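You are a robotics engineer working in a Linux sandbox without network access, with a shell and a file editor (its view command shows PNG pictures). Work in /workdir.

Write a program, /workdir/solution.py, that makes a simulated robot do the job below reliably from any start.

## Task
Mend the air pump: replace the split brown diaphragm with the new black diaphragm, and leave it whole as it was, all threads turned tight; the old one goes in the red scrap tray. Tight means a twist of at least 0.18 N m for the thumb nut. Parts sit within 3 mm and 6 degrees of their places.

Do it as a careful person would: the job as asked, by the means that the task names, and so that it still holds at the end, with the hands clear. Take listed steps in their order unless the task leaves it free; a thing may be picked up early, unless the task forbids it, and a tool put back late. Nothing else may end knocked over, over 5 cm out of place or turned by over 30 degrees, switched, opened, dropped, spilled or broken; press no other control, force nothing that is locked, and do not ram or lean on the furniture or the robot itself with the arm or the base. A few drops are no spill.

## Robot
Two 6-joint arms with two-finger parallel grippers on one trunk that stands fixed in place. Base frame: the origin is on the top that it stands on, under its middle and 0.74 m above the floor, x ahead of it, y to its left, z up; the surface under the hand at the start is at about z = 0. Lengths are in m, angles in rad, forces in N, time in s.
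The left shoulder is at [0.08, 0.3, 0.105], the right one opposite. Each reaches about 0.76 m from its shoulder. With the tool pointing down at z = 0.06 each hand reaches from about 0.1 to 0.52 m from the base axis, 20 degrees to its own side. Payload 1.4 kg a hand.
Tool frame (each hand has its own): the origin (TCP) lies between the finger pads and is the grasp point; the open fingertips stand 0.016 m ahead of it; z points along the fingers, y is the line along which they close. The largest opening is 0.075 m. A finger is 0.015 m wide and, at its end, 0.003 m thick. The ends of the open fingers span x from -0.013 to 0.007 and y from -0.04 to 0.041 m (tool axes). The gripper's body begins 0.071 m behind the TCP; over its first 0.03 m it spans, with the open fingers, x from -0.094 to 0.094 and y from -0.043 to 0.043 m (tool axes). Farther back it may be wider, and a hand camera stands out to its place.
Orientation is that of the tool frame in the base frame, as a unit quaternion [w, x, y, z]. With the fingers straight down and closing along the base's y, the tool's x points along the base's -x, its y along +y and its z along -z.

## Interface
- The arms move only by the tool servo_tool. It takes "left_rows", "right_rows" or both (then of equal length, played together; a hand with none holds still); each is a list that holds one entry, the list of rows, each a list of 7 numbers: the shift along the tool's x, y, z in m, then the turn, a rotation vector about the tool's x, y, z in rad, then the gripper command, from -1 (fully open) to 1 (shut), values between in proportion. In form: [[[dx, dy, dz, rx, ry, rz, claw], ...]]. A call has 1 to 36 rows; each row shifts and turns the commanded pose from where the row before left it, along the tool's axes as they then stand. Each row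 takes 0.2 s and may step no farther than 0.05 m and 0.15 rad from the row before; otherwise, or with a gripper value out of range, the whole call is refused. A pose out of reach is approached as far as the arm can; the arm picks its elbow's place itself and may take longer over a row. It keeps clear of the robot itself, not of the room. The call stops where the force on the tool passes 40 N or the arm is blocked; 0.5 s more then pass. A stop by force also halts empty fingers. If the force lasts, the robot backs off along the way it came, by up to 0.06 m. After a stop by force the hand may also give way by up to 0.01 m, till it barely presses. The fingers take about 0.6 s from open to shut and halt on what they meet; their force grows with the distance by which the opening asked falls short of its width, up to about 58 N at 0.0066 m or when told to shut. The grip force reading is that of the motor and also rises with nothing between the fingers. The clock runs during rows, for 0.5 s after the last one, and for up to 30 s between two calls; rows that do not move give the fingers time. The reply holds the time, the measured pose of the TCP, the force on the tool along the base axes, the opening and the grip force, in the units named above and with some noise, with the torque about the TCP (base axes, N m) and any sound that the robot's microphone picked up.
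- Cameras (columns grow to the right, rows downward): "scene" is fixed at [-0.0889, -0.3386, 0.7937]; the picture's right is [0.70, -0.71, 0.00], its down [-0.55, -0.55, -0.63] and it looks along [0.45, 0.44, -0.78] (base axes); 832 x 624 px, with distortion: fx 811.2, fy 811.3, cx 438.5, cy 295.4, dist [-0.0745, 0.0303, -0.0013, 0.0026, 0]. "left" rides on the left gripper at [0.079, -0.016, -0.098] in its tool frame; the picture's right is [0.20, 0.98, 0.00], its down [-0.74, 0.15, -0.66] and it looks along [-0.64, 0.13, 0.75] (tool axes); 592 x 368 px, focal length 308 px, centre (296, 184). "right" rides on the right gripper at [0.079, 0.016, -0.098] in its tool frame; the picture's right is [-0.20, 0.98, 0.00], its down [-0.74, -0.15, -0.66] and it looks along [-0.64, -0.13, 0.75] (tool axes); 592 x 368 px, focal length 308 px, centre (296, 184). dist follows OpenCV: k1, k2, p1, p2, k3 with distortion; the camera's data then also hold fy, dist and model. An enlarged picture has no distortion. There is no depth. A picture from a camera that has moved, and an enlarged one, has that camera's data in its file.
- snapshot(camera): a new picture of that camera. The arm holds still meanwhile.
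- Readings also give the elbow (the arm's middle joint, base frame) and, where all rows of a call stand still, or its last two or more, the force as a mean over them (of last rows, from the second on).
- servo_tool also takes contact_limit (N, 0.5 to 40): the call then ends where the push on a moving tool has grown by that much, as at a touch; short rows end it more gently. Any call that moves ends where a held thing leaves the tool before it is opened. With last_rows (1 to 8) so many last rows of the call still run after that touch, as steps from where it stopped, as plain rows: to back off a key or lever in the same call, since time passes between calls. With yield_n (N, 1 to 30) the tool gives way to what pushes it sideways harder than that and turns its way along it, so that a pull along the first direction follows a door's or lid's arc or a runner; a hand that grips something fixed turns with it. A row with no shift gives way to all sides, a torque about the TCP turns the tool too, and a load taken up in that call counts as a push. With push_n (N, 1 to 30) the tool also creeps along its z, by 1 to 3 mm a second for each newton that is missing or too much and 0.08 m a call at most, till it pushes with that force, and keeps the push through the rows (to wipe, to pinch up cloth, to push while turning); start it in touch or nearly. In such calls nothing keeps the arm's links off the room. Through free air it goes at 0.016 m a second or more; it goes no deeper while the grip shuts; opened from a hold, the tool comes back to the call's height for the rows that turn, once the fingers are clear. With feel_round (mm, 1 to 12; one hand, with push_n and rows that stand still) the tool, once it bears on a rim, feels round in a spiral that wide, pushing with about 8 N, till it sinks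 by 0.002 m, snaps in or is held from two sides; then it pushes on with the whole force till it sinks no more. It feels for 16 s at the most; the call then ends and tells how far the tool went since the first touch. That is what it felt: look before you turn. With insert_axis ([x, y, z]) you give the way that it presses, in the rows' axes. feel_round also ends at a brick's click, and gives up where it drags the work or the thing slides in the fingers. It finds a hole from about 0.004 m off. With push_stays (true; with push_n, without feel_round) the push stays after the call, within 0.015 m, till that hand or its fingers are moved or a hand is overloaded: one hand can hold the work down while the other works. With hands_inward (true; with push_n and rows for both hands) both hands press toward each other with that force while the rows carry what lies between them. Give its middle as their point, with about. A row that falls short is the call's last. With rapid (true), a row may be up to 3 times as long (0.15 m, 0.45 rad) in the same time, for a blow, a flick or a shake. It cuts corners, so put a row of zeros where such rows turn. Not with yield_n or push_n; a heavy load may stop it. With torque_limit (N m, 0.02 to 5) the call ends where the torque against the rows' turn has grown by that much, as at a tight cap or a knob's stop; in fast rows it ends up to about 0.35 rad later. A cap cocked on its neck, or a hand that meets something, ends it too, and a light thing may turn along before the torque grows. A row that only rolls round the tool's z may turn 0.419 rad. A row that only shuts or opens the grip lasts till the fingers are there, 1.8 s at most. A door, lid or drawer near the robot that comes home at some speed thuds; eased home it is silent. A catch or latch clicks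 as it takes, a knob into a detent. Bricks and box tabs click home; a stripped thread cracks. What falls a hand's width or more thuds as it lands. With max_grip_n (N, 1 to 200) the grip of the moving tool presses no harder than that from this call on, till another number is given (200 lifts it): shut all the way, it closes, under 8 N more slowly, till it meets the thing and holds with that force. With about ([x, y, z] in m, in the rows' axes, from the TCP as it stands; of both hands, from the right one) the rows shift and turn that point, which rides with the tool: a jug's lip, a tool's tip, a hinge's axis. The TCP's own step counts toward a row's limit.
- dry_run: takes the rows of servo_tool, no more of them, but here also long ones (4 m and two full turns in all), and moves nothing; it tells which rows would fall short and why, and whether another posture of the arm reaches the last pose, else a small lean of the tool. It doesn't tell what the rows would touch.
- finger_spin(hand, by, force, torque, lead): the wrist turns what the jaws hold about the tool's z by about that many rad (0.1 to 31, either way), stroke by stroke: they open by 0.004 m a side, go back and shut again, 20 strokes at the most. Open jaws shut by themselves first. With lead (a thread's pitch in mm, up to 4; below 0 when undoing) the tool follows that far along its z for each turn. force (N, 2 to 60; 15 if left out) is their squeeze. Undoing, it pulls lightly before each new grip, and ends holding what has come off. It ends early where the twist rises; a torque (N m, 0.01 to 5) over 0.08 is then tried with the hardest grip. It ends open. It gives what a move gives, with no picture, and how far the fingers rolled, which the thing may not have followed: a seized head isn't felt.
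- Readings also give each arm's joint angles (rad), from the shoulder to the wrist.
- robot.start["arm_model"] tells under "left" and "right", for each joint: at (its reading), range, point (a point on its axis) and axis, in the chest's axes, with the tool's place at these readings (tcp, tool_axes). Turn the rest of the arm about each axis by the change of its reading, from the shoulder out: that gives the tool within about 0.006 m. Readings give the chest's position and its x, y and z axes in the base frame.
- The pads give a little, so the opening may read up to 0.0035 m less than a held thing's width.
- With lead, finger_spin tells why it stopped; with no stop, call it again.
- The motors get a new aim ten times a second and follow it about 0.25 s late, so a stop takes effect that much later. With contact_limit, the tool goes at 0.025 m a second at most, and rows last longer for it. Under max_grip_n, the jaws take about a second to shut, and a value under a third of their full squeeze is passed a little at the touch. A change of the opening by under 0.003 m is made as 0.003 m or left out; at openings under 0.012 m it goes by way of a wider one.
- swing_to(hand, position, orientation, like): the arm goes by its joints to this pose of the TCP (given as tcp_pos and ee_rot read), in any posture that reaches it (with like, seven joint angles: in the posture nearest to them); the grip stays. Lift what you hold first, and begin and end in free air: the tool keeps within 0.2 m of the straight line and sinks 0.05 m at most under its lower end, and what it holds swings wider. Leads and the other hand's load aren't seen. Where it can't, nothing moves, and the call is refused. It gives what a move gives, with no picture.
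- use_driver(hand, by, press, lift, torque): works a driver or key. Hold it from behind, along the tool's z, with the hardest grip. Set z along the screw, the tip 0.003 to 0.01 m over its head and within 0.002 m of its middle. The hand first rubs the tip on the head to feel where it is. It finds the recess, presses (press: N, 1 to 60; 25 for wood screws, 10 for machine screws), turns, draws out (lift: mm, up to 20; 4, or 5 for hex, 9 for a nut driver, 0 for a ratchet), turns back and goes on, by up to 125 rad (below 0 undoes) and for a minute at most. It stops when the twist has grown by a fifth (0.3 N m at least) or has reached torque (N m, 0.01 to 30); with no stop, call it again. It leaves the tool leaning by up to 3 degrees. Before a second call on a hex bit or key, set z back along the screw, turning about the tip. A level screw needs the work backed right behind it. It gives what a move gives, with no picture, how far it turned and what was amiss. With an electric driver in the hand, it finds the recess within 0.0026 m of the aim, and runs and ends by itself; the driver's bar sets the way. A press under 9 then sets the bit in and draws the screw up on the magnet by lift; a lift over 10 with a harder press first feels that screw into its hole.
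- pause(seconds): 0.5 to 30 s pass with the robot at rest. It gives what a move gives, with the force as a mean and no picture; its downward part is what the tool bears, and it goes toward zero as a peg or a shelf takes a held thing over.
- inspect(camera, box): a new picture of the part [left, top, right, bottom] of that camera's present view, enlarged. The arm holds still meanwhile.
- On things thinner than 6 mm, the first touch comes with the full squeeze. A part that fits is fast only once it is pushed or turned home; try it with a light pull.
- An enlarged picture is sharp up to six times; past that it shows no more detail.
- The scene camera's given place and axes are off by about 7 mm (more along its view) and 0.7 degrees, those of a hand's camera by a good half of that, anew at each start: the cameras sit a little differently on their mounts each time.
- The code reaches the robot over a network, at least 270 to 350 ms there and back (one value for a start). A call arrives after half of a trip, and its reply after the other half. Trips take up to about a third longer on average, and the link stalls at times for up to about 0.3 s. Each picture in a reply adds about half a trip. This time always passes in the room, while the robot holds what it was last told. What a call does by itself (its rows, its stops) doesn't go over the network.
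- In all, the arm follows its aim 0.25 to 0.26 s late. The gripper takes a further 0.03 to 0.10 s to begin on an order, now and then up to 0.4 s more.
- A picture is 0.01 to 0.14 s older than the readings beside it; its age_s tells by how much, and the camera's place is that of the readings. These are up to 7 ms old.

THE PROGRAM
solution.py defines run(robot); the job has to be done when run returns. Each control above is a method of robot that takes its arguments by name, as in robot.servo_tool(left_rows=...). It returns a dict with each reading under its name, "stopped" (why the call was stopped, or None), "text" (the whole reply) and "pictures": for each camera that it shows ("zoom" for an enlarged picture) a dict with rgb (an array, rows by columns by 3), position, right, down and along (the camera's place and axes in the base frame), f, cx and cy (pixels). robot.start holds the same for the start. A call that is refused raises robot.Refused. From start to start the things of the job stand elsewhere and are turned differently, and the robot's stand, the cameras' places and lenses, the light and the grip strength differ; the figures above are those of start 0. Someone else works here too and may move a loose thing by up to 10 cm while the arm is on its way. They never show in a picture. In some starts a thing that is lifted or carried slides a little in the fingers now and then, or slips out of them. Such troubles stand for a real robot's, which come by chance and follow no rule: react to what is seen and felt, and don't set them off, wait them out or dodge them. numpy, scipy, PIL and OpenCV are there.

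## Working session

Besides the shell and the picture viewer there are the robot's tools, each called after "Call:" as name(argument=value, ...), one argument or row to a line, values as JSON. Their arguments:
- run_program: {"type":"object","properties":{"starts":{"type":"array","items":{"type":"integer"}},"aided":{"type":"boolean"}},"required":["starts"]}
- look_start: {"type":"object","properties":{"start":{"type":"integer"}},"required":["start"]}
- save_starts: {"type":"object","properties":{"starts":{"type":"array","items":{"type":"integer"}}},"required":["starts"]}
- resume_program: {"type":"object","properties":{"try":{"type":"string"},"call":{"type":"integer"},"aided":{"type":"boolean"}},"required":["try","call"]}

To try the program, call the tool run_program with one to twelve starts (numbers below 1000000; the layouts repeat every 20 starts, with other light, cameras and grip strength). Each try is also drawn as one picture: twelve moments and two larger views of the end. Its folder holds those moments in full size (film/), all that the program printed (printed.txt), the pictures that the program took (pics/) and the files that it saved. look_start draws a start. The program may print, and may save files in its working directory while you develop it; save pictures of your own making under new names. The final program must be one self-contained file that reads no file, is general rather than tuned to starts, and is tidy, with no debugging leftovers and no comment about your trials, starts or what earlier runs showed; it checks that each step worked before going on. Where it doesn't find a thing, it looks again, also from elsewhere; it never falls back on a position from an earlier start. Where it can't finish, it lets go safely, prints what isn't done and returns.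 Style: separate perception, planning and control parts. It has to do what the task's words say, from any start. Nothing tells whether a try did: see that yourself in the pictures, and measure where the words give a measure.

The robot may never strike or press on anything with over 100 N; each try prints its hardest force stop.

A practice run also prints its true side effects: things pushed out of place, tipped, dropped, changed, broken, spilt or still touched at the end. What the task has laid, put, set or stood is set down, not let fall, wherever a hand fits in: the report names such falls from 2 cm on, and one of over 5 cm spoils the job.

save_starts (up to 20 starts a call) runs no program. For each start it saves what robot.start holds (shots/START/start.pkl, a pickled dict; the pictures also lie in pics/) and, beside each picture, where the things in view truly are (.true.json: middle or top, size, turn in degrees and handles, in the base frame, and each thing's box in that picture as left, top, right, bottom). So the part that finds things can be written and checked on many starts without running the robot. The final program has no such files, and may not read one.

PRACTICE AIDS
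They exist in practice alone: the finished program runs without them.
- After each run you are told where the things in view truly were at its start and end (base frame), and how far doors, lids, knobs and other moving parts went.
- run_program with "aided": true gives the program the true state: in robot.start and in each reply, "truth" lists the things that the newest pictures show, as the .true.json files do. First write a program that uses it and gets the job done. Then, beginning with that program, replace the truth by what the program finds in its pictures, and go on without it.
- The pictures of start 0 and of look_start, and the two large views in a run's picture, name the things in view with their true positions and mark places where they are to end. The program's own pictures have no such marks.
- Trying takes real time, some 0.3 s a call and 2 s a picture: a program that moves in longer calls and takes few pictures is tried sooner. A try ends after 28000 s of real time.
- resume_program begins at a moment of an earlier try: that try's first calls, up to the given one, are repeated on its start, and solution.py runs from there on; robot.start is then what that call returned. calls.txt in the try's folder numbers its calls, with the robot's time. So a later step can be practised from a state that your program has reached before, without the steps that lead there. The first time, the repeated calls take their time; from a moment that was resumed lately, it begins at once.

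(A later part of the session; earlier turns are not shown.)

```bash
cd /workdir && (./all.sh > /tmp/all.txt 2>&1 &) ; cat src/00_head.py src/50_hand.py src/55_station.py
```

```text
"""Mend the air pump: swap its split diaphragm for the new one and close it up again.

The grid printed on the project board serves as a calibration plate. Every picture is registered
to it, which tells where a hand truly is, and the parts are found by fitting their edges.
"""
from bisect import insort
from collections import Counter
from copy import copy
from dataclasses import dataclass, replace
from functools import cache, cached_property, partial
from itertools import dropwhile, groupby, islice, product

import cv2
import numpy as np
from numpy.linalg import inv, norm
from scipy.spatial import ConvexHull, cKDTree
from scipy.spatial.transform import Rotation

MM = 0.001
DEG = np.pi / 180
UP = np.array([0.0, 0.0, 1.0])
ZERO = np.zeros(3)


class Trouble(Exception):
    """A step has not worked."""


class Lost(Trouble):
    """A part is not where it was thought to be."""

    def __init__(self, part, how="is not to be seen where it was"):
        super().__init__(f"the {part.name} {how}")
        self.part = part


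# ======================================================================================
# Geometry: poses are 4 x 4 matrices
# ======================================================================================

def rot(vector):
    return cv2.Rodrigues(np.asarray(vector, float))[0]


def rotvec(R):
    return Rotation.from_matrix(R).as_rotvec()


def frame(R=np.eye(3), p=(0, 0, 0)):
    T = np.eye(4)
    T[:3, :3], T[:3, 3] = R, p
    return T


def flat(x=0.0, y=0.0, z=0.0, yaw=0.0):
    return frame(rot([0, 0, yaw]), (x, y, z))


def apply(T, points):
    return np.asarray(points) @ T[:3, :3].T + T[:3, 3]


def raised(T, dz):
    return flat(z=dz) @ T


def nudged(T, twist):
    """T shifted and turned about its own origin, along the axes of the frame it is given in."""
    return frame(rot(twist[3:]) @ T[:3, :3], T[:3, 3] + twist[:3])


def difference(A, B):
    """The twist that nudges A onto B."""
    return np.r_[B[:3, 3] - A[:3, 3], rotvec(B[:3, :3] @ A[:3, :3].T)]


def between(A, B, shift, turn):
    """Poses on the straight way from A to B, without A."""
    twist = difference(A, B)
    count = max(1, int(np.ceil(max(norm(twist[:3]) / shift, norm(twist[3:]) / turn))))
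    return [nudged(A, twist * (k + 1) / count) for k in range(count)]


def about(point, turn):
    """The motion that turns by a rotation vector about a point."""
    R = rot(turn)
    return frame(R, point - R @ point)


def lever_to(offset):
    """The matrix that gives, from a pose's twist, the twist of one that rides with it at this offset."""
    lever = np.eye(6)
    lever[:3, 3:] = np.cross(np.eye(3), offset).T
    return lever


def carried(covariance, offset):
    return lever_to(offset) @ covariance @ lever_to(offset).T


def unit(v):
    return np.asarray(v, float) / max(norm(v), 1e-12)


def wrap(angle):
    return (angle + np.pi) % (2 * np.pi) - np.pi


def angle_about(axis, a, b):
    return np.arctan2(axis @ np.cross(a, b), a @ b - (axis @ a) * (axis @ b))


def yaw_of(T):
    return np.arctan2(T[1, 0], T[0, 0])


def tilt_of(T):
    return np.arccos(np.clip(T[2, 2], -1, 1))


def pointing_down(position, heading, lean=0.0):
    """A tool pose with the fingers down, leaning toward the heading, along which the hand's camera looks."""
    return frame(rot([0, 0, heading]) @ rot([0, -lean, 0]) @ np.diag([-1.0, 1.0, -1.0]), position)


# ======================================================================================
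# Control: one hand
# ======================================================================================

class Hand(Arm):
    """Moves one hand by true poses, and looks with its camera."""

    def __init__(self, robot, side):
        super().__init__(side, robot.start)
        self.robot, self.reply = robot, robot.start
        self.claw, self.aim, self.heard = -1.0, None, ""
        self.given_mount, self.looks = inv(self.read) @ View(robot.start["pictures"][side]).given, 1
        self.mount, self.mounted, self.calibrated, self.grey = self.given_mount, False, False, np.float32([4.9, 0, 0])
        self.load, self.grasp, self.first_grasp, self.partner = None, None, None, None

    def reading(self, name):
        return np.array(self.reply[f"{self.side}_{name}"])

    @property
    def read(self):
        w, x, y, z = self.reading("ee_rot")
        return frame(Rotation.from_quat([x, y, z, w]).as_matrix(), self.reading("tcp_pos"))

    @property
    def pose(self):
        return self.error.true(self.read)

    @property
    def gap(self):
        return float(self.reading("finger_gap"))

    @property
    def empty(self):
        return gripper(self.side, int(self.gap / MM))

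    @property
    def body(self):
        return Solid(self.empty.shapes + placed(self.load.shapes, self.grasp)) if self.load else self.empty

    def mask(self, view, margin):
        """The pixels of this hand's view that the two grippers cover."""
        return finger_mask(view, self.gap, margin) | view.mask(clouds(placed(self.partner.empty.shapes, self.partner.pose)))

    def picture(self):
        """A picture that is posed by the arm's model."""
        view = View(self.robot.snapshot(camera=self.side)["pictures"][self.side])
        self.looks += 1
        scatter = difference(self.given_mount, inv(self.read) @ view.given)
        self.given_mount = nudged(self.given_mount, np.clip(scatter, -0.002, 0.002) / min(self.looks, 20))
        read = view.given @ inv(self.given_mount)
        view.pose, view.mount, view.gap = self.error.true(read) @ self.mount, self.mount, self.gap
        view.doubt = carried(self.error.doubt(read) + np.diag([1.5 * MM] * 3 + [0.008] * 3) ** 2, view.eye - view.tool[:3, 3])
        view.covered = self.mask(view, 3)
        return view

    def learn(self, view):
        self.error.learn(view.given @ inv(self.given_mount), view.tool, carried(view.doubt, view.tool[:3, 3] - view.eye))
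        self.base = self.error.base()

    def measure_mount(self):
        """Finds how the camera truly sits from pictures of the fingers; returns whether they showed well enough."""
        views = []
        for gap in (20 * MM, 45 * MM, OPEN):
            self.open(gap)
            views.append(self.picture())
        mount, support = fit_mount(views, self.given_mount)
        self.mounted = support > 0.4
        self.mount = mount if self.mounted else self.mount
        return self.mounted

    def look(self, board):
        """A picture whose pose is taken from the grid where that shows; the arm's model learns from it."""
        view = self.picture()
        if register(view, board) and self.aim is None:
            self.learn(view)
        self.grey = view.balance(board, self.grey)
        if self.load:
            self.load.pose = view.tool @ self.grasp
        return view

    def close_up(self, view, points):
        """An enlarged picture of what lies round these points, posed like the view just taken."""
        uv = view.project(points)
        half = np.clip(0.65 * (np.ptp(uv, axis=0) / view.size).max(), 0.12, 0.5) * view.size
        middle = np.clip((uv.min(0) + uv.max(0)) / 2, half, view.size - half)
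        box = [int(value) for value in np.r_[middle - half, middle + half]]
        zoom = View(self.robot.inspect(camera=self.side, box=box)["pictures"]["zoom"])
        zoom.pose, zoom.grey = view.pose @ inv(view.given) @ zoom.given, view.grey
        zoom.mount = inv(view.tool) @ zoom.pose
        zoom.covered = self.mask(zoom, int(2 * zoom.f / view.f))
        return zoom

    def rows(self, reads, start=None, limits=(0.045, 0.14)):
        """Rows through poses as they read."""
        rows, here = [], self.read if start is None else start
        for read in reads:
            for pose in between(here, read, *limits):
                step = inv(here) @ pose
                rows.append([float(value) for value in (*step[:3, 3], *rotvec(step[:3, :3]), self.claw)])
                here = pose
        return rows

    def rows_along(self, legs, start=None):
        """Rows through legs of true poses, with a halt between the legs."""
        here, rows = self.read if start is None else start, []
        for leg in legs:
            reads = [self.error.read(pose) for pose in leg]
            rows += self.still(bool(rows)) + self.rows(reads, here)
            here = reads[-1]
        return rows

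    def way_to(self, tool):
        """Long rows, for a dry run, that swing over a pose and come down to it."""
        swing = self.swing(self.pose, raised(tool, 0.05))
        poses = [swing[int(k)] for k in np.linspace(0, len(swing) - 1, 9)[1:]] + between(swing[-1], tool, 0.02, 1)
        return self.rows([self.error.read(pose) for pose in poses], limits=(1, 3))

    def is_barred_from(self, tool):
        """Asks the robot whether it would keep the hand from a pose, so as to stay clear of its own body."""
        return "robot's body" in self.robot.dry_run(**{f"{self.side}_rows": [self.way_to(tool)]})["text"]

    def still(self, count=1):
        return [[0.0] * 6 + [float(self.claw)]] * count

    def send(self, rows, **options):
        """Plays rows; returns why they were stopped, if they were."""
        for first in range(0, len(rows), 36):
            self.reply = self.robot.servo_tool(**{f"{self.side}_rows": [rows[first:first + 36]]}, **options)
            self.heard += " ".join(line for line in self.reply["text"].splitlines() if "heard" in line)
            if self.load and (self.gap < 6 * MM or "left the tool" in (self.reply["stopped"] or "")):
                raise Lost(self.load, f"has slipped out of the {self.side} hand")
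            if self.reply["stopped"]:
                return self.reply["stopped"]
        return None

    def follow(self, legs, tolerance=5 * MM):
        """Goes along legs of poses, corrects what is left beyond the tolerance and makes sure of being there."""
        target = legs[-1][-1]
        for _ in range(4):
            stopped = self.send(self.rows_along(legs))
            off = difference(self.pose, target)
            left = max(norm(off[:3]), 0.05 * norm(off[3:]))
            if stopped or left > 0.025:
                self.mishaps.append(target)
                raise Trouble(f"the {self.side} hand was held up ({stopped or 'it fell short'})")
            if left < tolerance:
                return
            legs = [between(self.pose, target, 0.01, 0.1)]
        if left > tolerance + 3 * MM:
            raise Trouble(f"the {self.side} hand does not get to its place")

    def move(self, target, tolerance=5 * MM, step=0.012):
        self.follow([between(self.pose, target, step, 0.1)], tolerance)

    def sink(self, depth, step=4 * MM):
        """Goes straight down, whether or not something stops the hand on the way."""
        self.send(self.rows_along([between(self.pose, raised(self.pose, -depth), step, 0.1)]))

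    def turn(self, pivot, angle, rise=0.0, **options):
        """Turns about the vertical through a point in one quick stroke; returns why that was stopped, if it was."""
        start, shares = self.pose, np.linspace(0, 1, int(abs(angle) / (17 * DEG)) + 2)[1:]
        reads = [self.error.read(raised(about(pivot, UP * angle * share) @ start, rise * share)) for share in shares]
        return self.send(self.rows(reads, limits=(0.1, 0.4)), rapid=True, **options)

    def exert(self, force=ZERO, point=ZERO, at=None):
        """Loads the joints so that the tool, held where it is or at a read pose, exerts this force at a point."""
        aim = self.kinematics.loaded(self.read if at is None else at, force, point)
        start, self.aim = self.read if self.aim is None else self.aim, aim
        return self.send(self.rows([aim], start, (8 * MM, 0.05)) + self.still(2))

    def relax(self):
        if self.aim is not None:
            self.exert()
            self.aim = None

    def open(self, gap):
        self.claw, self.load = 1 - 2 * min(gap, OPEN) / OPEN, None
        self.send(self.still())

    def shut(self, force):
        self.claw = 1.0
        self.send(self.still(), max_grip_n=force)


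# ======================================================================================
# Control: getting the hands about, and keeping track of the things
# ======================================================================================

class Station:
    """The two hands at the bench."""

    def __init__(self, robot):
        self.robot, self.bench, self.current, self.recent = robot, Bench(), None, []
        self.hands = left, right = Hand(robot, "left"), Hand(robot, "right")
        left.partner, right.partner = right, left

    def obstacles(self, *left_out):
        held = [hand.load for hand in self.hands if hand.load]
        return [] if self.bench.board is None else surroundings(self.bench, self.hands, *left_out, *held)

    def travel(self, hand, goal, tolerance=8 * MM):
        obstacles = self.obstacles() + [Solid(placed(hand.partner.body.shapes, hand.partner.pose), 0.015)]
        hand.follow(route(hand, hand.body, hand.pose, goal, obstacles), tolerance)

    def rest(self, hand):
        pose = rest_pose(hand, self.bench.board)
        if norm(difference(hand.pose, pose)[:3]) > 0.04:
            self.travel(hand, pose, 0.02)

    def rest_both(self):
        for hand in sorted(self.hands, key=lambda hand: hand is not self.current):
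            self.rest(hand)

    def use(self, hand):
        """Gives a hand the bench to itself."""
        self.rest(hand.partner)
        self.current = hand

    def nearest_hand(self, point):
        return min(self.hands, key=lambda hand: norm(hand.base - point) - 0.1 * (hand is self.current) + 0.3 * bool(hand.load))

    def calibrate(self, hand):
        """Learns how the hand's camera sits and where the board lies before it."""
        bench = self.bench
        self.use(hand)
        for tool in survey_poses(hand):
            self.travel(hand, tool, 0.02)
            if not hand.mounted and not hand.measure_mount():
                continue
            view = hand.picture()
            expected, board = view.tool, find_board(view)
            if board is not None:
                if bench.board is None:
                    off = difference(view.tool, expected)
                    bench.board = flat(*off[:2]) @ about(view.tool[:3, 3], UP * off[5] / 2) @ board
                view.pose = bench.board @ inv(board) @ view.pose
                hand.learn(view)
                hand.grey, hand.calibrated = view.balance(bench.board, hand.grey), True
                return self.recent.append(view)
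        raise Trouble(f"the {hand.side} hand's camera does not make out the board")

    def views(self, hand, points=None):
        """A picture, and a close-up of the points if there are any."""
        view = hand.look(self.bench.board)
        return [view] if points is None else [view, hand.close_up(view, points)]

    def hover(self, point, back=0.03):
        """Takes a hand to one vantage on a point after the other, and yields it there."""
        hand = self.nearest_hand(point)
        self.use(hand)
        for tool in vantages(hand, hand.body, point, self.bench.board, self.obstacles(), back):
            self.travel(hand, tool)
            yield hand

    def lookouts(self, part):
        """Views from ever more places, beginning where a part was last seen."""
        near = (self.current.pose if part.pose is None else part.pose)[:3, 3] * [1, 1, 0]
        spots = [apply(self.bench.board, [x, y, 0]) for x in (-0.27, -0.09, 0.09, 0.27) for y in (-0.16, 0.04)]
        for spot in [near] * (part.pose is not None) + sorted(spots, key=lambda spot: norm(spot - near)):
            for hand in self.hover(spot):
                self.recent += self.views(hand)
                yield self.recent[-1]

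    def examine(self, part, point):
        """Looks at a point from two sides, and places the part if it shows there."""
        bench, close_ups = self.bench, []
        ring = point + Cylinder.spokes(HEADINGS[::3]) * (np.abs(part.kind.footprint).max() + 0.025)
        for hand in self.hover(point, 0.03 if part.period else 0.08):
            view, close_up = self.views(hand, ring)
            self.recent.append(view)
            close_ups.append(close_up)
        sighting = close_ups and (search(close_ups, part, bench) or search(close_ups[::-1], part, bench))
        if sighting:
            part.place(sighting.pose)
            if part.seat is not None and not bench.pump.lost and is_on_pins(part, inv(bench.pump.pose) @ part.pose):
                part.sits, part.astray = inv(bench.pump.pose) @ part.pose, False

    def find(self, part):
        """Follows up whatever looks like a lost part; the poorer leads wait till the whole bench has been seen."""
        lookouts, pending, tried, seen = self.lookouts(part), [], [], 0
        while part.lost:
            pending += [(score - 0.2 * sum(norm(point - other) < 0.03 for other in tried), point)
                        for view in self.recent[seen:] for score, point in leads(view, part, self.bench)]
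            pending = [(score, point) for score, point in pending if not tried or norm(point - tried[-1]) > 0.03]
            seen, (score, point) = len(self.recent), max(pending, key=lambda lead: lead[0], default=(0, None))
            if score > 0.55 and len(tried) < 10 or next(lookouts, None) is None:
                if point is None or len(tried) > 16:
                    raise Trouble(f"the {part.name} cannot be found")
                tried.append(point)
                self.examine(part, point)
                if part.lost and score > 0.7:
                    self.current.mishaps.append(self.current.pose)

    def forget(self, part):
        """Gives up what is known of a part's place, and the pictures from before."""
        for hand in self.hands:
            if hand.load is part:
                hand.load = None
        part.pose, part.sits, part.lost, self.recent = self.bench.pose_of(part), None, True, []
        part.astray = part.seat is not None

    def confirm(self, views, part):
        """Measures a loose part, or the pump, which should be where it was last seen."""
        sighting = sight_again(views, part, self.bench)
        if sighting is None:
            raise Lost(part)
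        if norm(sighting.pose[:3, 3] - part.pose[:3, 3]) > 0.012:
            raise Lost(part, "has moved")
        part.place(sighting.pose)

    def measure(self, views, part):
        """Measures a part where it lies, or where it sits on the pump."""
        bench = self.bench
        if part.sits is None:
            return self.confirm(views, part)
        self.confirm(views, bench.pump)
        sighting = sight_seated(views, part, bench)
        if sighting is None:
            raise Lost(part)
        part.sits = inv(bench.pump.pose) @ sighting.pose

    def views_of(self, part):
        """Takes a hand over a part, and returns what it sees there."""
        for hand in self.hover(self.bench.pose_of(part)[:3, 3]):
            return self.views(hand)
        raise Trouble(f"the {part.name} is out of the hands' sight")
```

```bash
cd /workdir && cat src/57_skills.py
```

```text
# ======================================================================================
# Control: taking, setting down and fitting parts
# ======================================================================================

SLACK = 4 * MM  # how far above its place a part may be let go


class Handling(Station):

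    def holder(self, part):
        return next((hand for hand in self.hands if hand.load is part), None)

    def approach(self, hand, part, tool):
        """Brings the open fingers round a part, from above and by sight, to about this pose."""
        bench, gap = self.bench, min(part.kind.width + PLAY, OPEN)
        anchor = bench.pose_of(part)

        def aim():
            pose = bench.pose_of(part)
            if part.period:
                return pose @ inv(anchor) @ tool
            return flat(*(apply(pose, part.kind.pinch) - apply(anchor, part.kind.pinch))) @ tool

        if abs(hand.gap - gap) > 3 * MM:
            hand.open(gap)
        self.travel(hand, raised(tool, 0.05 if hand.room(raised(tool, 0.05)) > 0 else 0.03))
        for height, tolerance in ((0.022, 2 * MM), (0, 1.5 * MM)):
            self.measure(self.views(hand), part)
            hand.move(raised(aim(), height), tolerance)
        self.measure(self.views(hand), part)
        if norm(difference(hand.pose, aim())[:3]) > 1.5 * MM:
            hand.move(aim(), 1.5 * MM)

    def grip(self, hand, part, force):
        hand.shut(force)
        if not 0.3 * part.kind.width < hand.gap < part.kind.width + 4 * MM:
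            raise Trouble(f"the fingers have not got hold of the {part.name}")

    def take(self, hand, part, pose):
        """From now on the gripped part, which is at this pose, goes with the hand."""
        hand.load, hand.grasp = part, inv(hand.pose) @ pose
        hand.grasp[1, 3] -= apply(hand.grasp, part.kind.pinch)[1]
        hand.first_grasp = hand.grasp
        part.pose, part.sits = pose, None

    def check_hold(self, hand, points=None):
        """Sees how the load sits in the fingers, and returns the views."""
        part = hand.load
        own = apply(hand.pose @ hand.grasp, edge_points(part.shapes))
        views = self.views(hand, None if points is None else np.r_[own, points])
        tool = views[0].tool
        steady, slipped = (sight_held(views, part, tool, hand.first_grasp, hand.gap, slip) for slip in (False, True))
        if slipped.good and slipped.found > 1.25 * steady.found:
            hand.grasp = hand.first_grasp = inv(tool) @ slipped.pose @ hand.first_grasp
        elif steady.good:
            hand.grasp = inv(tool) @ steady.pose @ hand.first_grasp
        part.pose = tool @ hand.grasp
        return views

    def seize(self, part, plan):
        hand, bench = plan.arm, self.bench
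        self.use(hand)
        spin = inv(bench.pose_of(part)) @ plan.pick.pose
        self.approach(hand, part, plan.pick.tool)
        self.grip(hand, part, part.kind.grip)
        hand.look(bench.board)
        self.take(hand, part, bench.pose_of(part) @ spin)
        return hand

    def pick(self, part, plan):
        rise, hand = pick_rise(part), self.seize(part, plan)
        hand.move(raised(hand.pose, rise), step=6 * MM)
        self.check_hold(hand)

    def peek(self, hand, tool, points):
        """Views of the points from beside a pose, if the load would hide them from there."""
        if in_sight(hand, hand.body, tool, points) > 0.25:
            return None
        self.travel(hand, beside(hand, hand.body, tool, points, self.obstacles()))
        return self.views(hand, points)

    def set_down(self, hand, reach, rise):
        """Lowers the load till it stands, lets go and sees where it has come to lie."""
        self.use(hand)
        part, above = hand.load, raised(reach.tool, rise)
        patch = apply(reach.pose, part.kind.footprint + 0.012 * np.sign(part.kind.footprint))
        if views := self.peek(hand, above, patch):
            self.check_place(part, views, patch)
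        self.travel(hand, above)
        self.check_place(part, self.check_hold(hand), patch)
        tool = reach.pose @ inv(hand.grasp)
        if hand.room(tool) < -0.03 or headroom(hand.empty, raised(tool, SLACK), self.obstacles()) < -2 * MM:
            raise Trouble(f"the {part.name} has shifted in the fingers")
        hand.move(raised(tool, 6 * MM), 2 * MM)
        hand.sink(hand.pose[2, 3] - tool[2, 3] + 1.5 * MM)
        if 20 * DEG < tilt_of(reach.pose) < 70 * DEG:
            self.tip_upright(hand, reach.pose)
        hand.open(part.kind.width + PLAY)
        part.place(reach.pose)
        part.astray = False
        hand.move(raised(hand.pose, 0.03))
        if is_upright(reach.pose):
            self.confirm(self.views(hand), part)
        else:
            self.forget(part)
            self.find(part)

    def tip_upright(self, hand, pose):
        """Rolls a tilted part over the edge that it stands on, so that it swivels in a light grip."""
        part, start = hand.load, hand.pose
        points = apply(pose, edge_points(part.shapes, 1 * MM))
        edge, pinch = points[points[:, 2].argmin()], apply(pose, part.kind.pinch)
        turn = unit(np.cross(pose[:3, 2], UP)) * tilt_of(pose)
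        shifts = [apply(about(edge, turn * share), pinch) - pinch - 3 * MM * UP for share in np.linspace(0, 0.9, 10)]
        hand.shut(4)
        hand.send(hand.rows_along([[flat(*shift) @ start for shift in shifts]]))

    def check_place(self, load, views, patch):
        """Makes sure that the tray is under a part that goes into it, and that any other place is still bare."""
        if norm(patch.mean(0) - self.bench.tray.pose[:3, 3]) < 0.03:
            self.confirm(views, self.bench.tray)
        elif part := intruder(views[0], patch, self.bench, load):
            raise Lost(part, "has moved")

    def plan(self, part, goal_for, spares=()):
        """How to take a part to a goal: by its usual grasp, else by the first of the spare ones that serves."""
        obstacles = self.obstacles(part)
        plans = (plan for pinch in [part.kind.pinch] + [(x * MM, 0, z * MM) for x, z in spares]
                 for plan in plan_transfers(self.hands, part, pinch, goal_for, self.bench, obstacles, self.current))
        return next((plan for plan in islice(plans, 40) if not plan.arm.is_barred_from(plan.pick.tool)), None)

    def reach_for(self, hand, goal):
        best = partial(choose, hand, hand.load, hand.grasp, goal, self.bench.board, self.obstacles())
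        return best() or best(SLACK)

    def park(self, part, shared=False):
        """Takes a part, if it is not yet held, and sets it down in a free place; a round one as upright as may be."""
        goals = {hand: parking_goal(self.bench, part, self.hands if shared else [hand]) for hand in self.hands}
        board, obstacles = self.bench.board, self.obstacles(part)

        def goal_for(hand, grasp):
            return goals[hand] if part.period else righting_goal(goals[hand], part, hand, grasp, board, obstacles)

        if not self.holder(part):
            plan = self.plan(part, goal_for, part.kind.spares)
            if plan is None:
                raise Lost(part, "seems to lie where no hand can move it")
            self.pick(part, plan)
        hand = self.holder(part)
        goal = goal_for(hand, hand.grasp)
        reach = self.reach_for(hand, goal)
        if reach is None:
            raise Trouble(f"the {hand.side} hand has no place for the {part.name}")
        self.set_down(hand, reach, goal.rise)

    def fetch(self, part, goal_of):
        """Gets a part into a hand that can take it to a goal, by way of the other hand if need be."""
        for _ in range(12):
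            hand, goal = self.holder(part), goal_of(self.bench, part)
            if hand:
                if reach := self.reach_for(hand, goal):
                    return hand, reach, goal.rise
                self.park(part, shared=True)
            elif not is_upright(self.bench.pose_of(part)):
                self.park(part)
            elif plan := self.plan(part, lambda hand, grasp: goal):
                self.pick(part, plan)
            else:
                self.park(part, shared=True)
        raise Trouble(f"no hand can bring the {part.name} to its place")

    def line_up(self, hand, part, reach):
        """Holds the load just over its pins, and measures both; returns its seat in the pump's frame."""
        self.use(hand)
        bench = self.bench
        seat, aside = inv(bench.pump.pose) @ reach.pose, None
        if part is bench.cover:
            aside = self.peek(hand, raised(reach.tool, part.kind.rise), apply(bench.pump.pose, edge_points(BLOCK, 0.02)))
        if aside:
            self.confirm(aside, bench.pump)
        for height in np.unique([max(part.kind.rise, part.kind.entry + 0.02), part.kind.entry + 0.012])[::-1]:
            tool = raised(bench.pump.pose @ seat, height) @ inv(hand.grasp)
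            if height > part.kind.entry + 0.015:
                self.travel(hand, tool if hand.room(tool) > 0 else raised(reach.tool, part.kind.rise), 2 * MM)
            else:
                hand.move(tool, 1.5 * MM, 6 * MM)
            pins = apply(bench.pump.pose @ seat, part.kind.footprint + UP * part.kind.entry)
            views = self.check_hold(hand, pins)
            if not aside:
                self.confirm(views, bench.pump)
            if part.kind is NUT:
                part.seat = sight_stud(views, part, bench)
                seat[:2, 3] = part.seat[:2, 3]
        return seat

    def feel_height(self, hand, nut, goal):
        """Rests the nut on top of its stud, which tells what a picture cannot: how far it is from the camera."""
        aside = flat(*hand.pose[:2, 1] * 4.5 * MM) @ goal
        hand.move(raised(aside, nut.kind.entry + 5 * MM) @ inv(hand.grasp), 1.2 * MM)
        hand.sink((hand.pose @ hand.grasp)[2, 3] - goal[2, 3] - nut.kind.entry + 6 * MM, 1.5 * MM)
        view = self.check_hold(hand)[0]
        ray, error = nut.pose[:3, 3] - view.eye, goal[2, 3] + nut.kind.entry - nut.pose[2, 3]
        if error > 3 * MM:
            raise Lost(self.bench.pump, "has no stud where the nut came down")
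        nut.pose = flat(*ray / ray[2] * error) @ nut.pose
        hand.grasp = hand.first_grasp = inv(view.tool) @ nut.pose

    def engage(self, hand, part, reach):
        """Sets the load on its pins, trying again beside the spot till it is seen to sink onto them."""
        seat, entry, pressed, touched = self.line_up(hand, part, reach), part.kind.entry, 0.0, False
        if part.kind is NUT:
            self.feel_height(hand, part, self.bench.pump.pose @ seat)
            touched = True
        for _ in range(10):
            goal = self.bench.pump.pose @ seat
            off = difference(goal, part.pose)
            if off[2] < entry - 2 * MM and norm(off[:2]) < 2.5 * MM:
                return goal
            astray = norm(off[:2]) + abs(off[5]) * part.kind.footprint[:, 0].max() * 0.5 * bool(part.period)
            over = off[2] < entry + 5 * MM
            depth = entry - 4.5 * MM if over and (astray < 2 * MM or touched) else entry + 2.5 * MM
            top = max(entry + 5 * MM, off[2]) + pressed
            legs = [] if over and astray < 0.6 * MM and not touched else [[raised(goal, top) @ inv(hand.grasp)]]
            last = legs[0][0] if legs else hand.pose
            legs.append(between(last, raised(last, depth + pressed - (top if legs else off[2])), 1.2 * MM, 0.1))
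            hand.send(hand.rows_along(legs))
            touched = depth < entry
            self.check_hold(hand) if touched and off[2] < entry + 1 * MM else hand.look(self.bench.board)
            pressed = max(0.0, part.pose[2, 3] - goal[2, 3] - depth) if touched else 0.0
        hand.move(raised(hand.pose, 0.015))
        raise Trouble(f"the {part.name} does not go onto its pins")

    def let_go(self, hand, part):
        """Leaves the load on the pump."""
        hand.open(part.kind.width + PLAY)
        part.sits, part.astray = part.seat, False
        hand.move(raised(hand.pose, 0.03))
        self.measure(self.views(hand, apply(self.bench.pose_of(part), edge_points(part.shapes))), part)
        if not is_seated(part):
            raise Trouble(f"the {part.name} does not sit in its place")
```

```bash
cd /workdir && cat src/60_job.py
```

```text
# ======================================================================================
# Control: the job
# ======================================================================================

PITCH = 1 * MM
THREAD = 6 * MM  # how far a nut goes up before it is free
TIGHT = 0.18


@dataclass
class Step:
    """Something that is to be done, and the part that is handled in it."""
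    name: str
    action: partial
    part: Part = None


class Job(Handling):

    def __init__(self, robot):
        super().__init__(robot)
        self.undone, self.tight, self.checked, self.troubled = {}, set(), False, False

    def steps(self):
        """What is left to do, in its order, as things now stand."""
        bench, steps = self.bench, []

        def add(name, action, part):
            steps.append(Step(name.format(part.name), partial(action, part), part))

        for hand in sorted(self.hands, key=lambda hand: len(hand.mishaps)):
            if not hand.calibrated:
                steps.append(Step(f"find the board with the {hand.side} hand", partial(self.calibrate, hand)))
        steps += [Step(f"find the {part.name}", partial(self.find, part)) for part in bench.parts if part.lost]
        for part in bench.loose(bench.old, bench.pump, bench.tray, *(hand.load for hand in self.hands)):
            if not is_upright(part.pose) or part.astray and touches_something(bench, part):
                add("stand the {} in a free place", self.park, part)
        unfitted = list(dropwhile(is_seated, [bench.new, bench.lever, bench.cover]))
        for part in bench.nuts + unfitted[:0:-1] if unfitted else []:
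            if part.sits is not None:
                add("take off the {}", self.take_off, part)
        if bench.old.sits is not None or bench.old.astray or self.holder(bench.old) or not lies_in_tray(bench, bench.old):
            add("put the {} in the scrap tray", self.scrap, bench.old)
        for part in unfitted:
            add("fit the {}", self.fit_diaphragm if part is bench.new else self.put_back, part)
        for nut in bench.nuts:
            if unfitted or nut not in self.tight:
                add("screw on and tighten the {}", self.fit_nut, nut)
        return steps + [Step("check the work", partial(self.inspect))] * (not self.checked)

    def take_off(self, part):
        if part.kind is NUT:
            self.unscrew(part)
        elif part is self.bench.lever:
            self.look_inside()
        self.park(part)

    def strokes(self, nut, clockwise):
        """Stands the open fingers round the nut, ready for a stroke, over and over; yields the hand and its plan."""
        bench = self.bench
        plan = plan_strokes(self.hands, nut, bench, self.obstacles(nut), self.current)
        hand, start = plan.arm, plan.high if clockwise else plan.low
        self.use(hand)
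        if norm(apply(hand.pose @ plan.grasp, ZERO) - bench.pose_of(nut)[:3, 3]) > 0.01:
            tools = [plan.tool(bench.pose_of(nut), heading) for heading in np.linspace(plan.low, plan.high, 9)]
            self.approach(hand, nut, min(tools, key=lambda tool: awkwardness(hand, tool, bench.board)))
        else:
            hand.move(plan.tool(bench.pose_of(nut), np.clip(plan.heading(hand.pose), plan.low, plan.high)))
        while True:
            views = self.views(hand)
            hand.turn(bench.pose_of(nut)[:3, 3], start - plan.heading(hand.pose))
            hand.move(plan.tool(bench.pose_of(nut), start), 2 * MM)
            self.measure(views + self.views(hand), nut)
            tool = plan.tool(bench.pose_of(nut), start)
            if norm(difference(hand.pose, tool)[:3]) > 1.2 * MM:
                hand.move(tool, 1.5 * MM)
            yield hand, plan
            hand.open(nut.kind.width + PLAY)

    def unscrew(self, nut):
        stiff = nut not in self.undone
        self.tight.discard(nut)
        for hand, plan in islice(self.strokes(nut, clockwise=False), 45):
            pivot, span = self.bench.pose_of(nut)[:3, 3], plan.high - plan.low
            self.grip(hand, nut, 58 if stiff else nut.kind.grip)
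            if stiff:
                self.twist(hand, pivot, np.arange(1, 6) * 8 * DEG, 14)
                span = plan.high - plan.heading(hand.pose)
            stiff = bool(hand.turn(pivot, span, PITCH * span / (2 * np.pi), torque_limit=0.2))
            self.undone[nut] = self.undone.get(nut, 0.0) + PITCH * span / (2 * np.pi) * (not stiff)
            if self.undone[nut] > THREAD + 0.1 * MM and lift_of(nut) > THREAD - 2 * MM:
                if self.lift_nut(hand, nut):
                    return
        raise Trouble(f"the {nut.name} does not come off")

    def lift_nut(self, hand, nut):
        """Draws the nut off its stud, unless the pump comes up with it."""
        bench, start, sits = self.bench, hand.pose, nut.sits
        position = (bench.pump.pose @ nut.seat)[:3, 3] + UP * THREAD
        self.take(hand, nut, flat(*position, yaw_of(start) + np.pi))
        hand.move(raised(start, 9 * MM), step=3 * MM)
        view = self.check_hold(hand)[0]
        if pump_stays_down(view, bench, nut, 9 * MM):
            hand.move(raised(start, 0.018))
            return True
        hand.move(start, step=3 * MM)
        hand.load, nut.sits = None, sits
        return False

    def twist(self, hand, pivot, angles, press, enough=np.inf):
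        """Turns the gripped nut slowly while pressing the pump down; returns the greatest twist felt twice running.

        It ends early when the twist is enough, or drops because something slips.
        """
        start, point, felt, last = hand.pose, apply(inv(hand.pose), pivot), 0.0, 0.0
        hand.exert(-press * UP, point)
        for angle in angles:
            hand.exert(-press * UP, point, hand.error.read(about(pivot, UP * angle) @ start))
            torque = -np.sign(angle) * hand.reading("wrist_torque")[2]
            felt, last = max(felt, min(torque, last)), torque
            if felt > enough or torque < felt - 0.12:
                break
        hand.relax()
        return felt

    def look_inside(self):
        """With the cover off it shows which end of the pump is which."""
        bench = self.bench
        judge = Likeness(self.views_of(bench.pump), bench.pump, bench)
        sighting = best_of(Sighting(judge, bench.pump.pose @ flat(yaw=yaw)) for yaw in (0, np.pi))
        if sighting is None:
            raise Lost(bench.pump)
        bench.pump.place(sighting.pose)
        self.measure(judge.views, bench.lever)

    def fits_both(self, hold, pull):
        """Asks the robot whether the two arms get to these poses, one after the other, without meeting."""
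        ways = hold.arm.way_to(hold.tool), pull.arm.way_to(pull.pick.tool)
        rows = {f"{hold.arm.side}_rows": [ways[0] + hold.arm.still(len(ways[1]))],
                f"{pull.arm.side}_rows": [pull.arm.still(len(ways[0])) + ways[1]]}
        return "short" not in self.robot.dry_run(**rows)["text"]

    def hold_down(self, hold):
        hand, pump = hold.arm, self.bench.pump
        relation = inv(pump.pose) @ hold.tool
        hand.shut(10)
        self.travel(hand, raised(hold.tool, 0.05))
        for height in (0.018, 5 * MM):
            views = self.views(hand)
            if Likeness(views, pump)(pump.pose)[1].max() > 0.4:
                self.confirm(views, pump)
            hand.move(raised(pump.pose @ relation, height), 2 * MM)
        hand.look(self.bench.board)
        hand.move(raised(pump.pose @ relation, 3 * MM), 1.5 * MM)
        hand.sink(5 * MM, 2 * MM)
        hand.exert(-5 * UP, UP * FINGERTIP)

    def pull_off(self):
        """One hand holds the chassis down while the other pulls the diaphragm off its boss."""
        bench, old = self.bench, self.bench.old
        self.rest_both()
        for hand in self.hands:
            hand.open(old.kind.width + PLAY)
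        hold, pull = next((pair for pair in islice(plan_pulls(self.hands, bench), 80) if self.fits_both(*pair)), (None, None))
        if hold is None:
            raise Trouble("the two hands find no room at the pump")
        holder, puller = hold.arm, pull.arm
        spin, before = inv(bench.pose_of(old)) @ pull.pick.pose, bench.pump.pose
        self.hold_down(hold)
        self.current = puller
        self.approach(puller, old, bench.pump.pose @ inv(before) @ pull.pick.tool)
        puller.heard = holder.heard = ""
        self.grip(puller, old, 45)
        pose, start, held = bench.pose_of(old) @ spin, puller.read, holder.read
        for force in range(6, 27, 2):
            holder.exert(-np.clip(hold.press_for(force) + 5, 10, 28) * UP, UP * FINGERTIP, held)
            puller.exert(force * UP, UP * 10 * MM, start)
            risen, popped = puller.read[2, 3] > start[2, 3] + 8 * MM, "pop" in puller.heard + holder.heard
            if popped or risen:
                break
        holder.send(holder.still())
        if not (popped or risen and holder.read[2, 3] < held[2, 3] + 1 * MM):
            puller.exert(at=start)
            raise Trouble("the old diaphragm does not come off")
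        old.pose = puller.pose @ inv(puller.error.true(start)) @ pose
        self.take(puller, old, old.pose)
        puller.relax()
        holder.relax()
        puller.move(raised(puller.error.true(start), 0.045))
        self.rest(puller)
        holder.move(raised(holder.pose, 0.03))
        self.rest(holder)
        holder.open(OPEN)

    def scrap(self, old):
        if old.sits is not None:
            self.pull_off()
        self.set_down(*self.fetch(old, tray_goal))

    def push_home(self, hand, part):
        """Presses on the diaphragm, ever harder, till it snaps on."""
        start, hand.heard = hand.read, ""
        point = apply(inv(hand.pose), part.pose[:3, 3])
        for force in range(8, 31, 3):
            hand.exert(-force * UP, point, start)
            if "snap" in hand.heard or start[2, 3] - hand.read[2, 3] > 7 * MM:
                break
        hand.relax()

    def fit_diaphragm(self, new):
        if new.sits is None:
            hand, reach, _ = self.fetch(new, seat_goal)
            self.engage(hand, new, reach)
        elif plan := self.plan(new, lambda hand, grasp: seat_goal(self.bench, new)):
            hand = self.seize(new, plan)
        else:
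            raise Trouble("no hand gets at the new diaphragm")
        hand.shut(50)
        self.push_home(hand, new)
        self.let_go(hand, new)

    def put_back(self, part):
        hand, reach, _ = self.fetch(part, seat_goal)
        goal = self.engage(hand, part, reach)
        hand.sink(part.pose[2, 3] - goal[2, 3] + 2 * MM, 2 * MM)
        self.let_go(hand, part)

    def start_nut(self, nut):
        hand, reach, _ = self.fetch(nut, seat_goal)
        self.engage(hand, nut, reach)
        hand.open(nut.kind.width + PLAY)
        nut.sits, nut.astray = raised(nut.seat, THREAD), False

    def fit_nut(self, nut):
        bench, idle, snug, press = self.bench, [], False, 14
        if nut.sits is None:
            self.start_nut(nut)
        for hand, plan in islice(self.strokes(nut, clockwise=True), 45):
            pivot, span = bench.pose_of(nut)[:3, 3], plan.high - plan.low
            if snug and lift_of(nut) < 2.2 * MM:
                self.grip(hand, nut, 58)
                friction = np.median(idle) if idle else 0.06
                twist = self.twist(hand, pivot, -np.arange(2, 13) * 3 * DEG, press, friction + TIGHT + 0.1) - friction
                if twist > TIGHT + 0.04:
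                    self.tight.add(nut)
                    hand.open(nut.kind.width + PLAY)
                    return hand.move(raised(hand.pose, 0.025))
                snug, press = twist > 0.08, min(press + 4, 24)
            else:
                self.grip(hand, nut, nut.kind.grip)
                snug = bool(hand.turn(pivot, -span, -PITCH * span / (2 * np.pi), torque_limit=0.15))
                if not snug and lift_of(nut) > 2.2 * MM:
                    idle.append(hand.reading("wrist_torque")[2])
        raise Trouble(f"the {nut.name} does not get tight")

    def inspect(self):
        """Looks once more at all that has been put in place; what is amiss comes back among the steps."""
        bench = self.bench
        for part in (*bench.nuts, bench.cover, bench.tray, bench.old):
            self.measure(self.views_of(part), part)
        self.tight, self.checked = set(filter(is_seated, bench.nuts)), True

    def make_safe(self):
        """After trouble: takes all force off the work, lets go of what cannot be carried and lifts the hands clear."""
        for hand in self.hands:
            hand.relax()
        for hand in sorted(self.hands, key=lambda hand: hand is not self.current):
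            if hand.claw == 1 and not hand.load and hand.gap > 6 * MM:
                hand.open(hand.gap + PLAY)
            clear = lifted(hand, hand.body, hand.pose, CRUISE)
            if clear is not None and clear[2, 3] > hand.pose[2, 3] + 5 * MM:
                hand.send(hand.rows_along([between(hand.pose, clear, 0.01, 0.1)]))
        self.troubled = False

    def attempt(self, action):
        """Whether an action has worked; what has gone wrong in it is noted."""
        try:
            if self.troubled:
                self.make_safe()
            action()
        except (Trouble, self.robot.Refused) as trouble:
            print(f"Trouble: {trouble}.")
            self.troubled, self.checked = True, False
            if self.current:
                self.current.mishaps.append(self.current.pose)
            if isinstance(trouble, Lost):
                self.forget(trouble.part)
                self.tight.discard(trouble.part)
        return not self.troubled

    def park_loads(self, kept=None):
        for hand in self.hands:
            if hand.load not in (None, kept):
                self.park(hand.load)

    def do(self, step):
        if step.part:
            self.park_loads(step.part)
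        step.action()

    def work(self):
        """Takes the next step, over and over, till none is left or one has been tried too often."""
        tries = Counter()
        while (steps := self.steps()) and tries[steps[0].name] < 10:
            tries[steps[0].name] += 1
            self.attempt(partial(self.do, steps[0]))

    def lower_loads(self):
        """Sets down whatever is still held, right where the hand is."""
        for hand in self.hands:
            if hand.load:
                down = between(hand.pose, raised(hand.pose, -apply(hand.pose, hand.body.points)[:, 2].min()), 4 * MM, 1)
                hand.send(hand.rows_along([down]), contact_limit=5)
                hand.open(OPEN)
                self.make_safe()

    def finish(self):
        """Leaves the hands empty and clear of the work."""
        for action in (self.park_loads, self.lower_loads, self.rest_both):
            any(self.attempt(action) for _ in range(3))


def run(robot):
    job = Job(robot)
    job.work()
    undone = [step.name for step in job.steps()]
    job.finish()
    print(f"Not done: {'; '.join(undone)}." if undone else "The pump is mended.")
```

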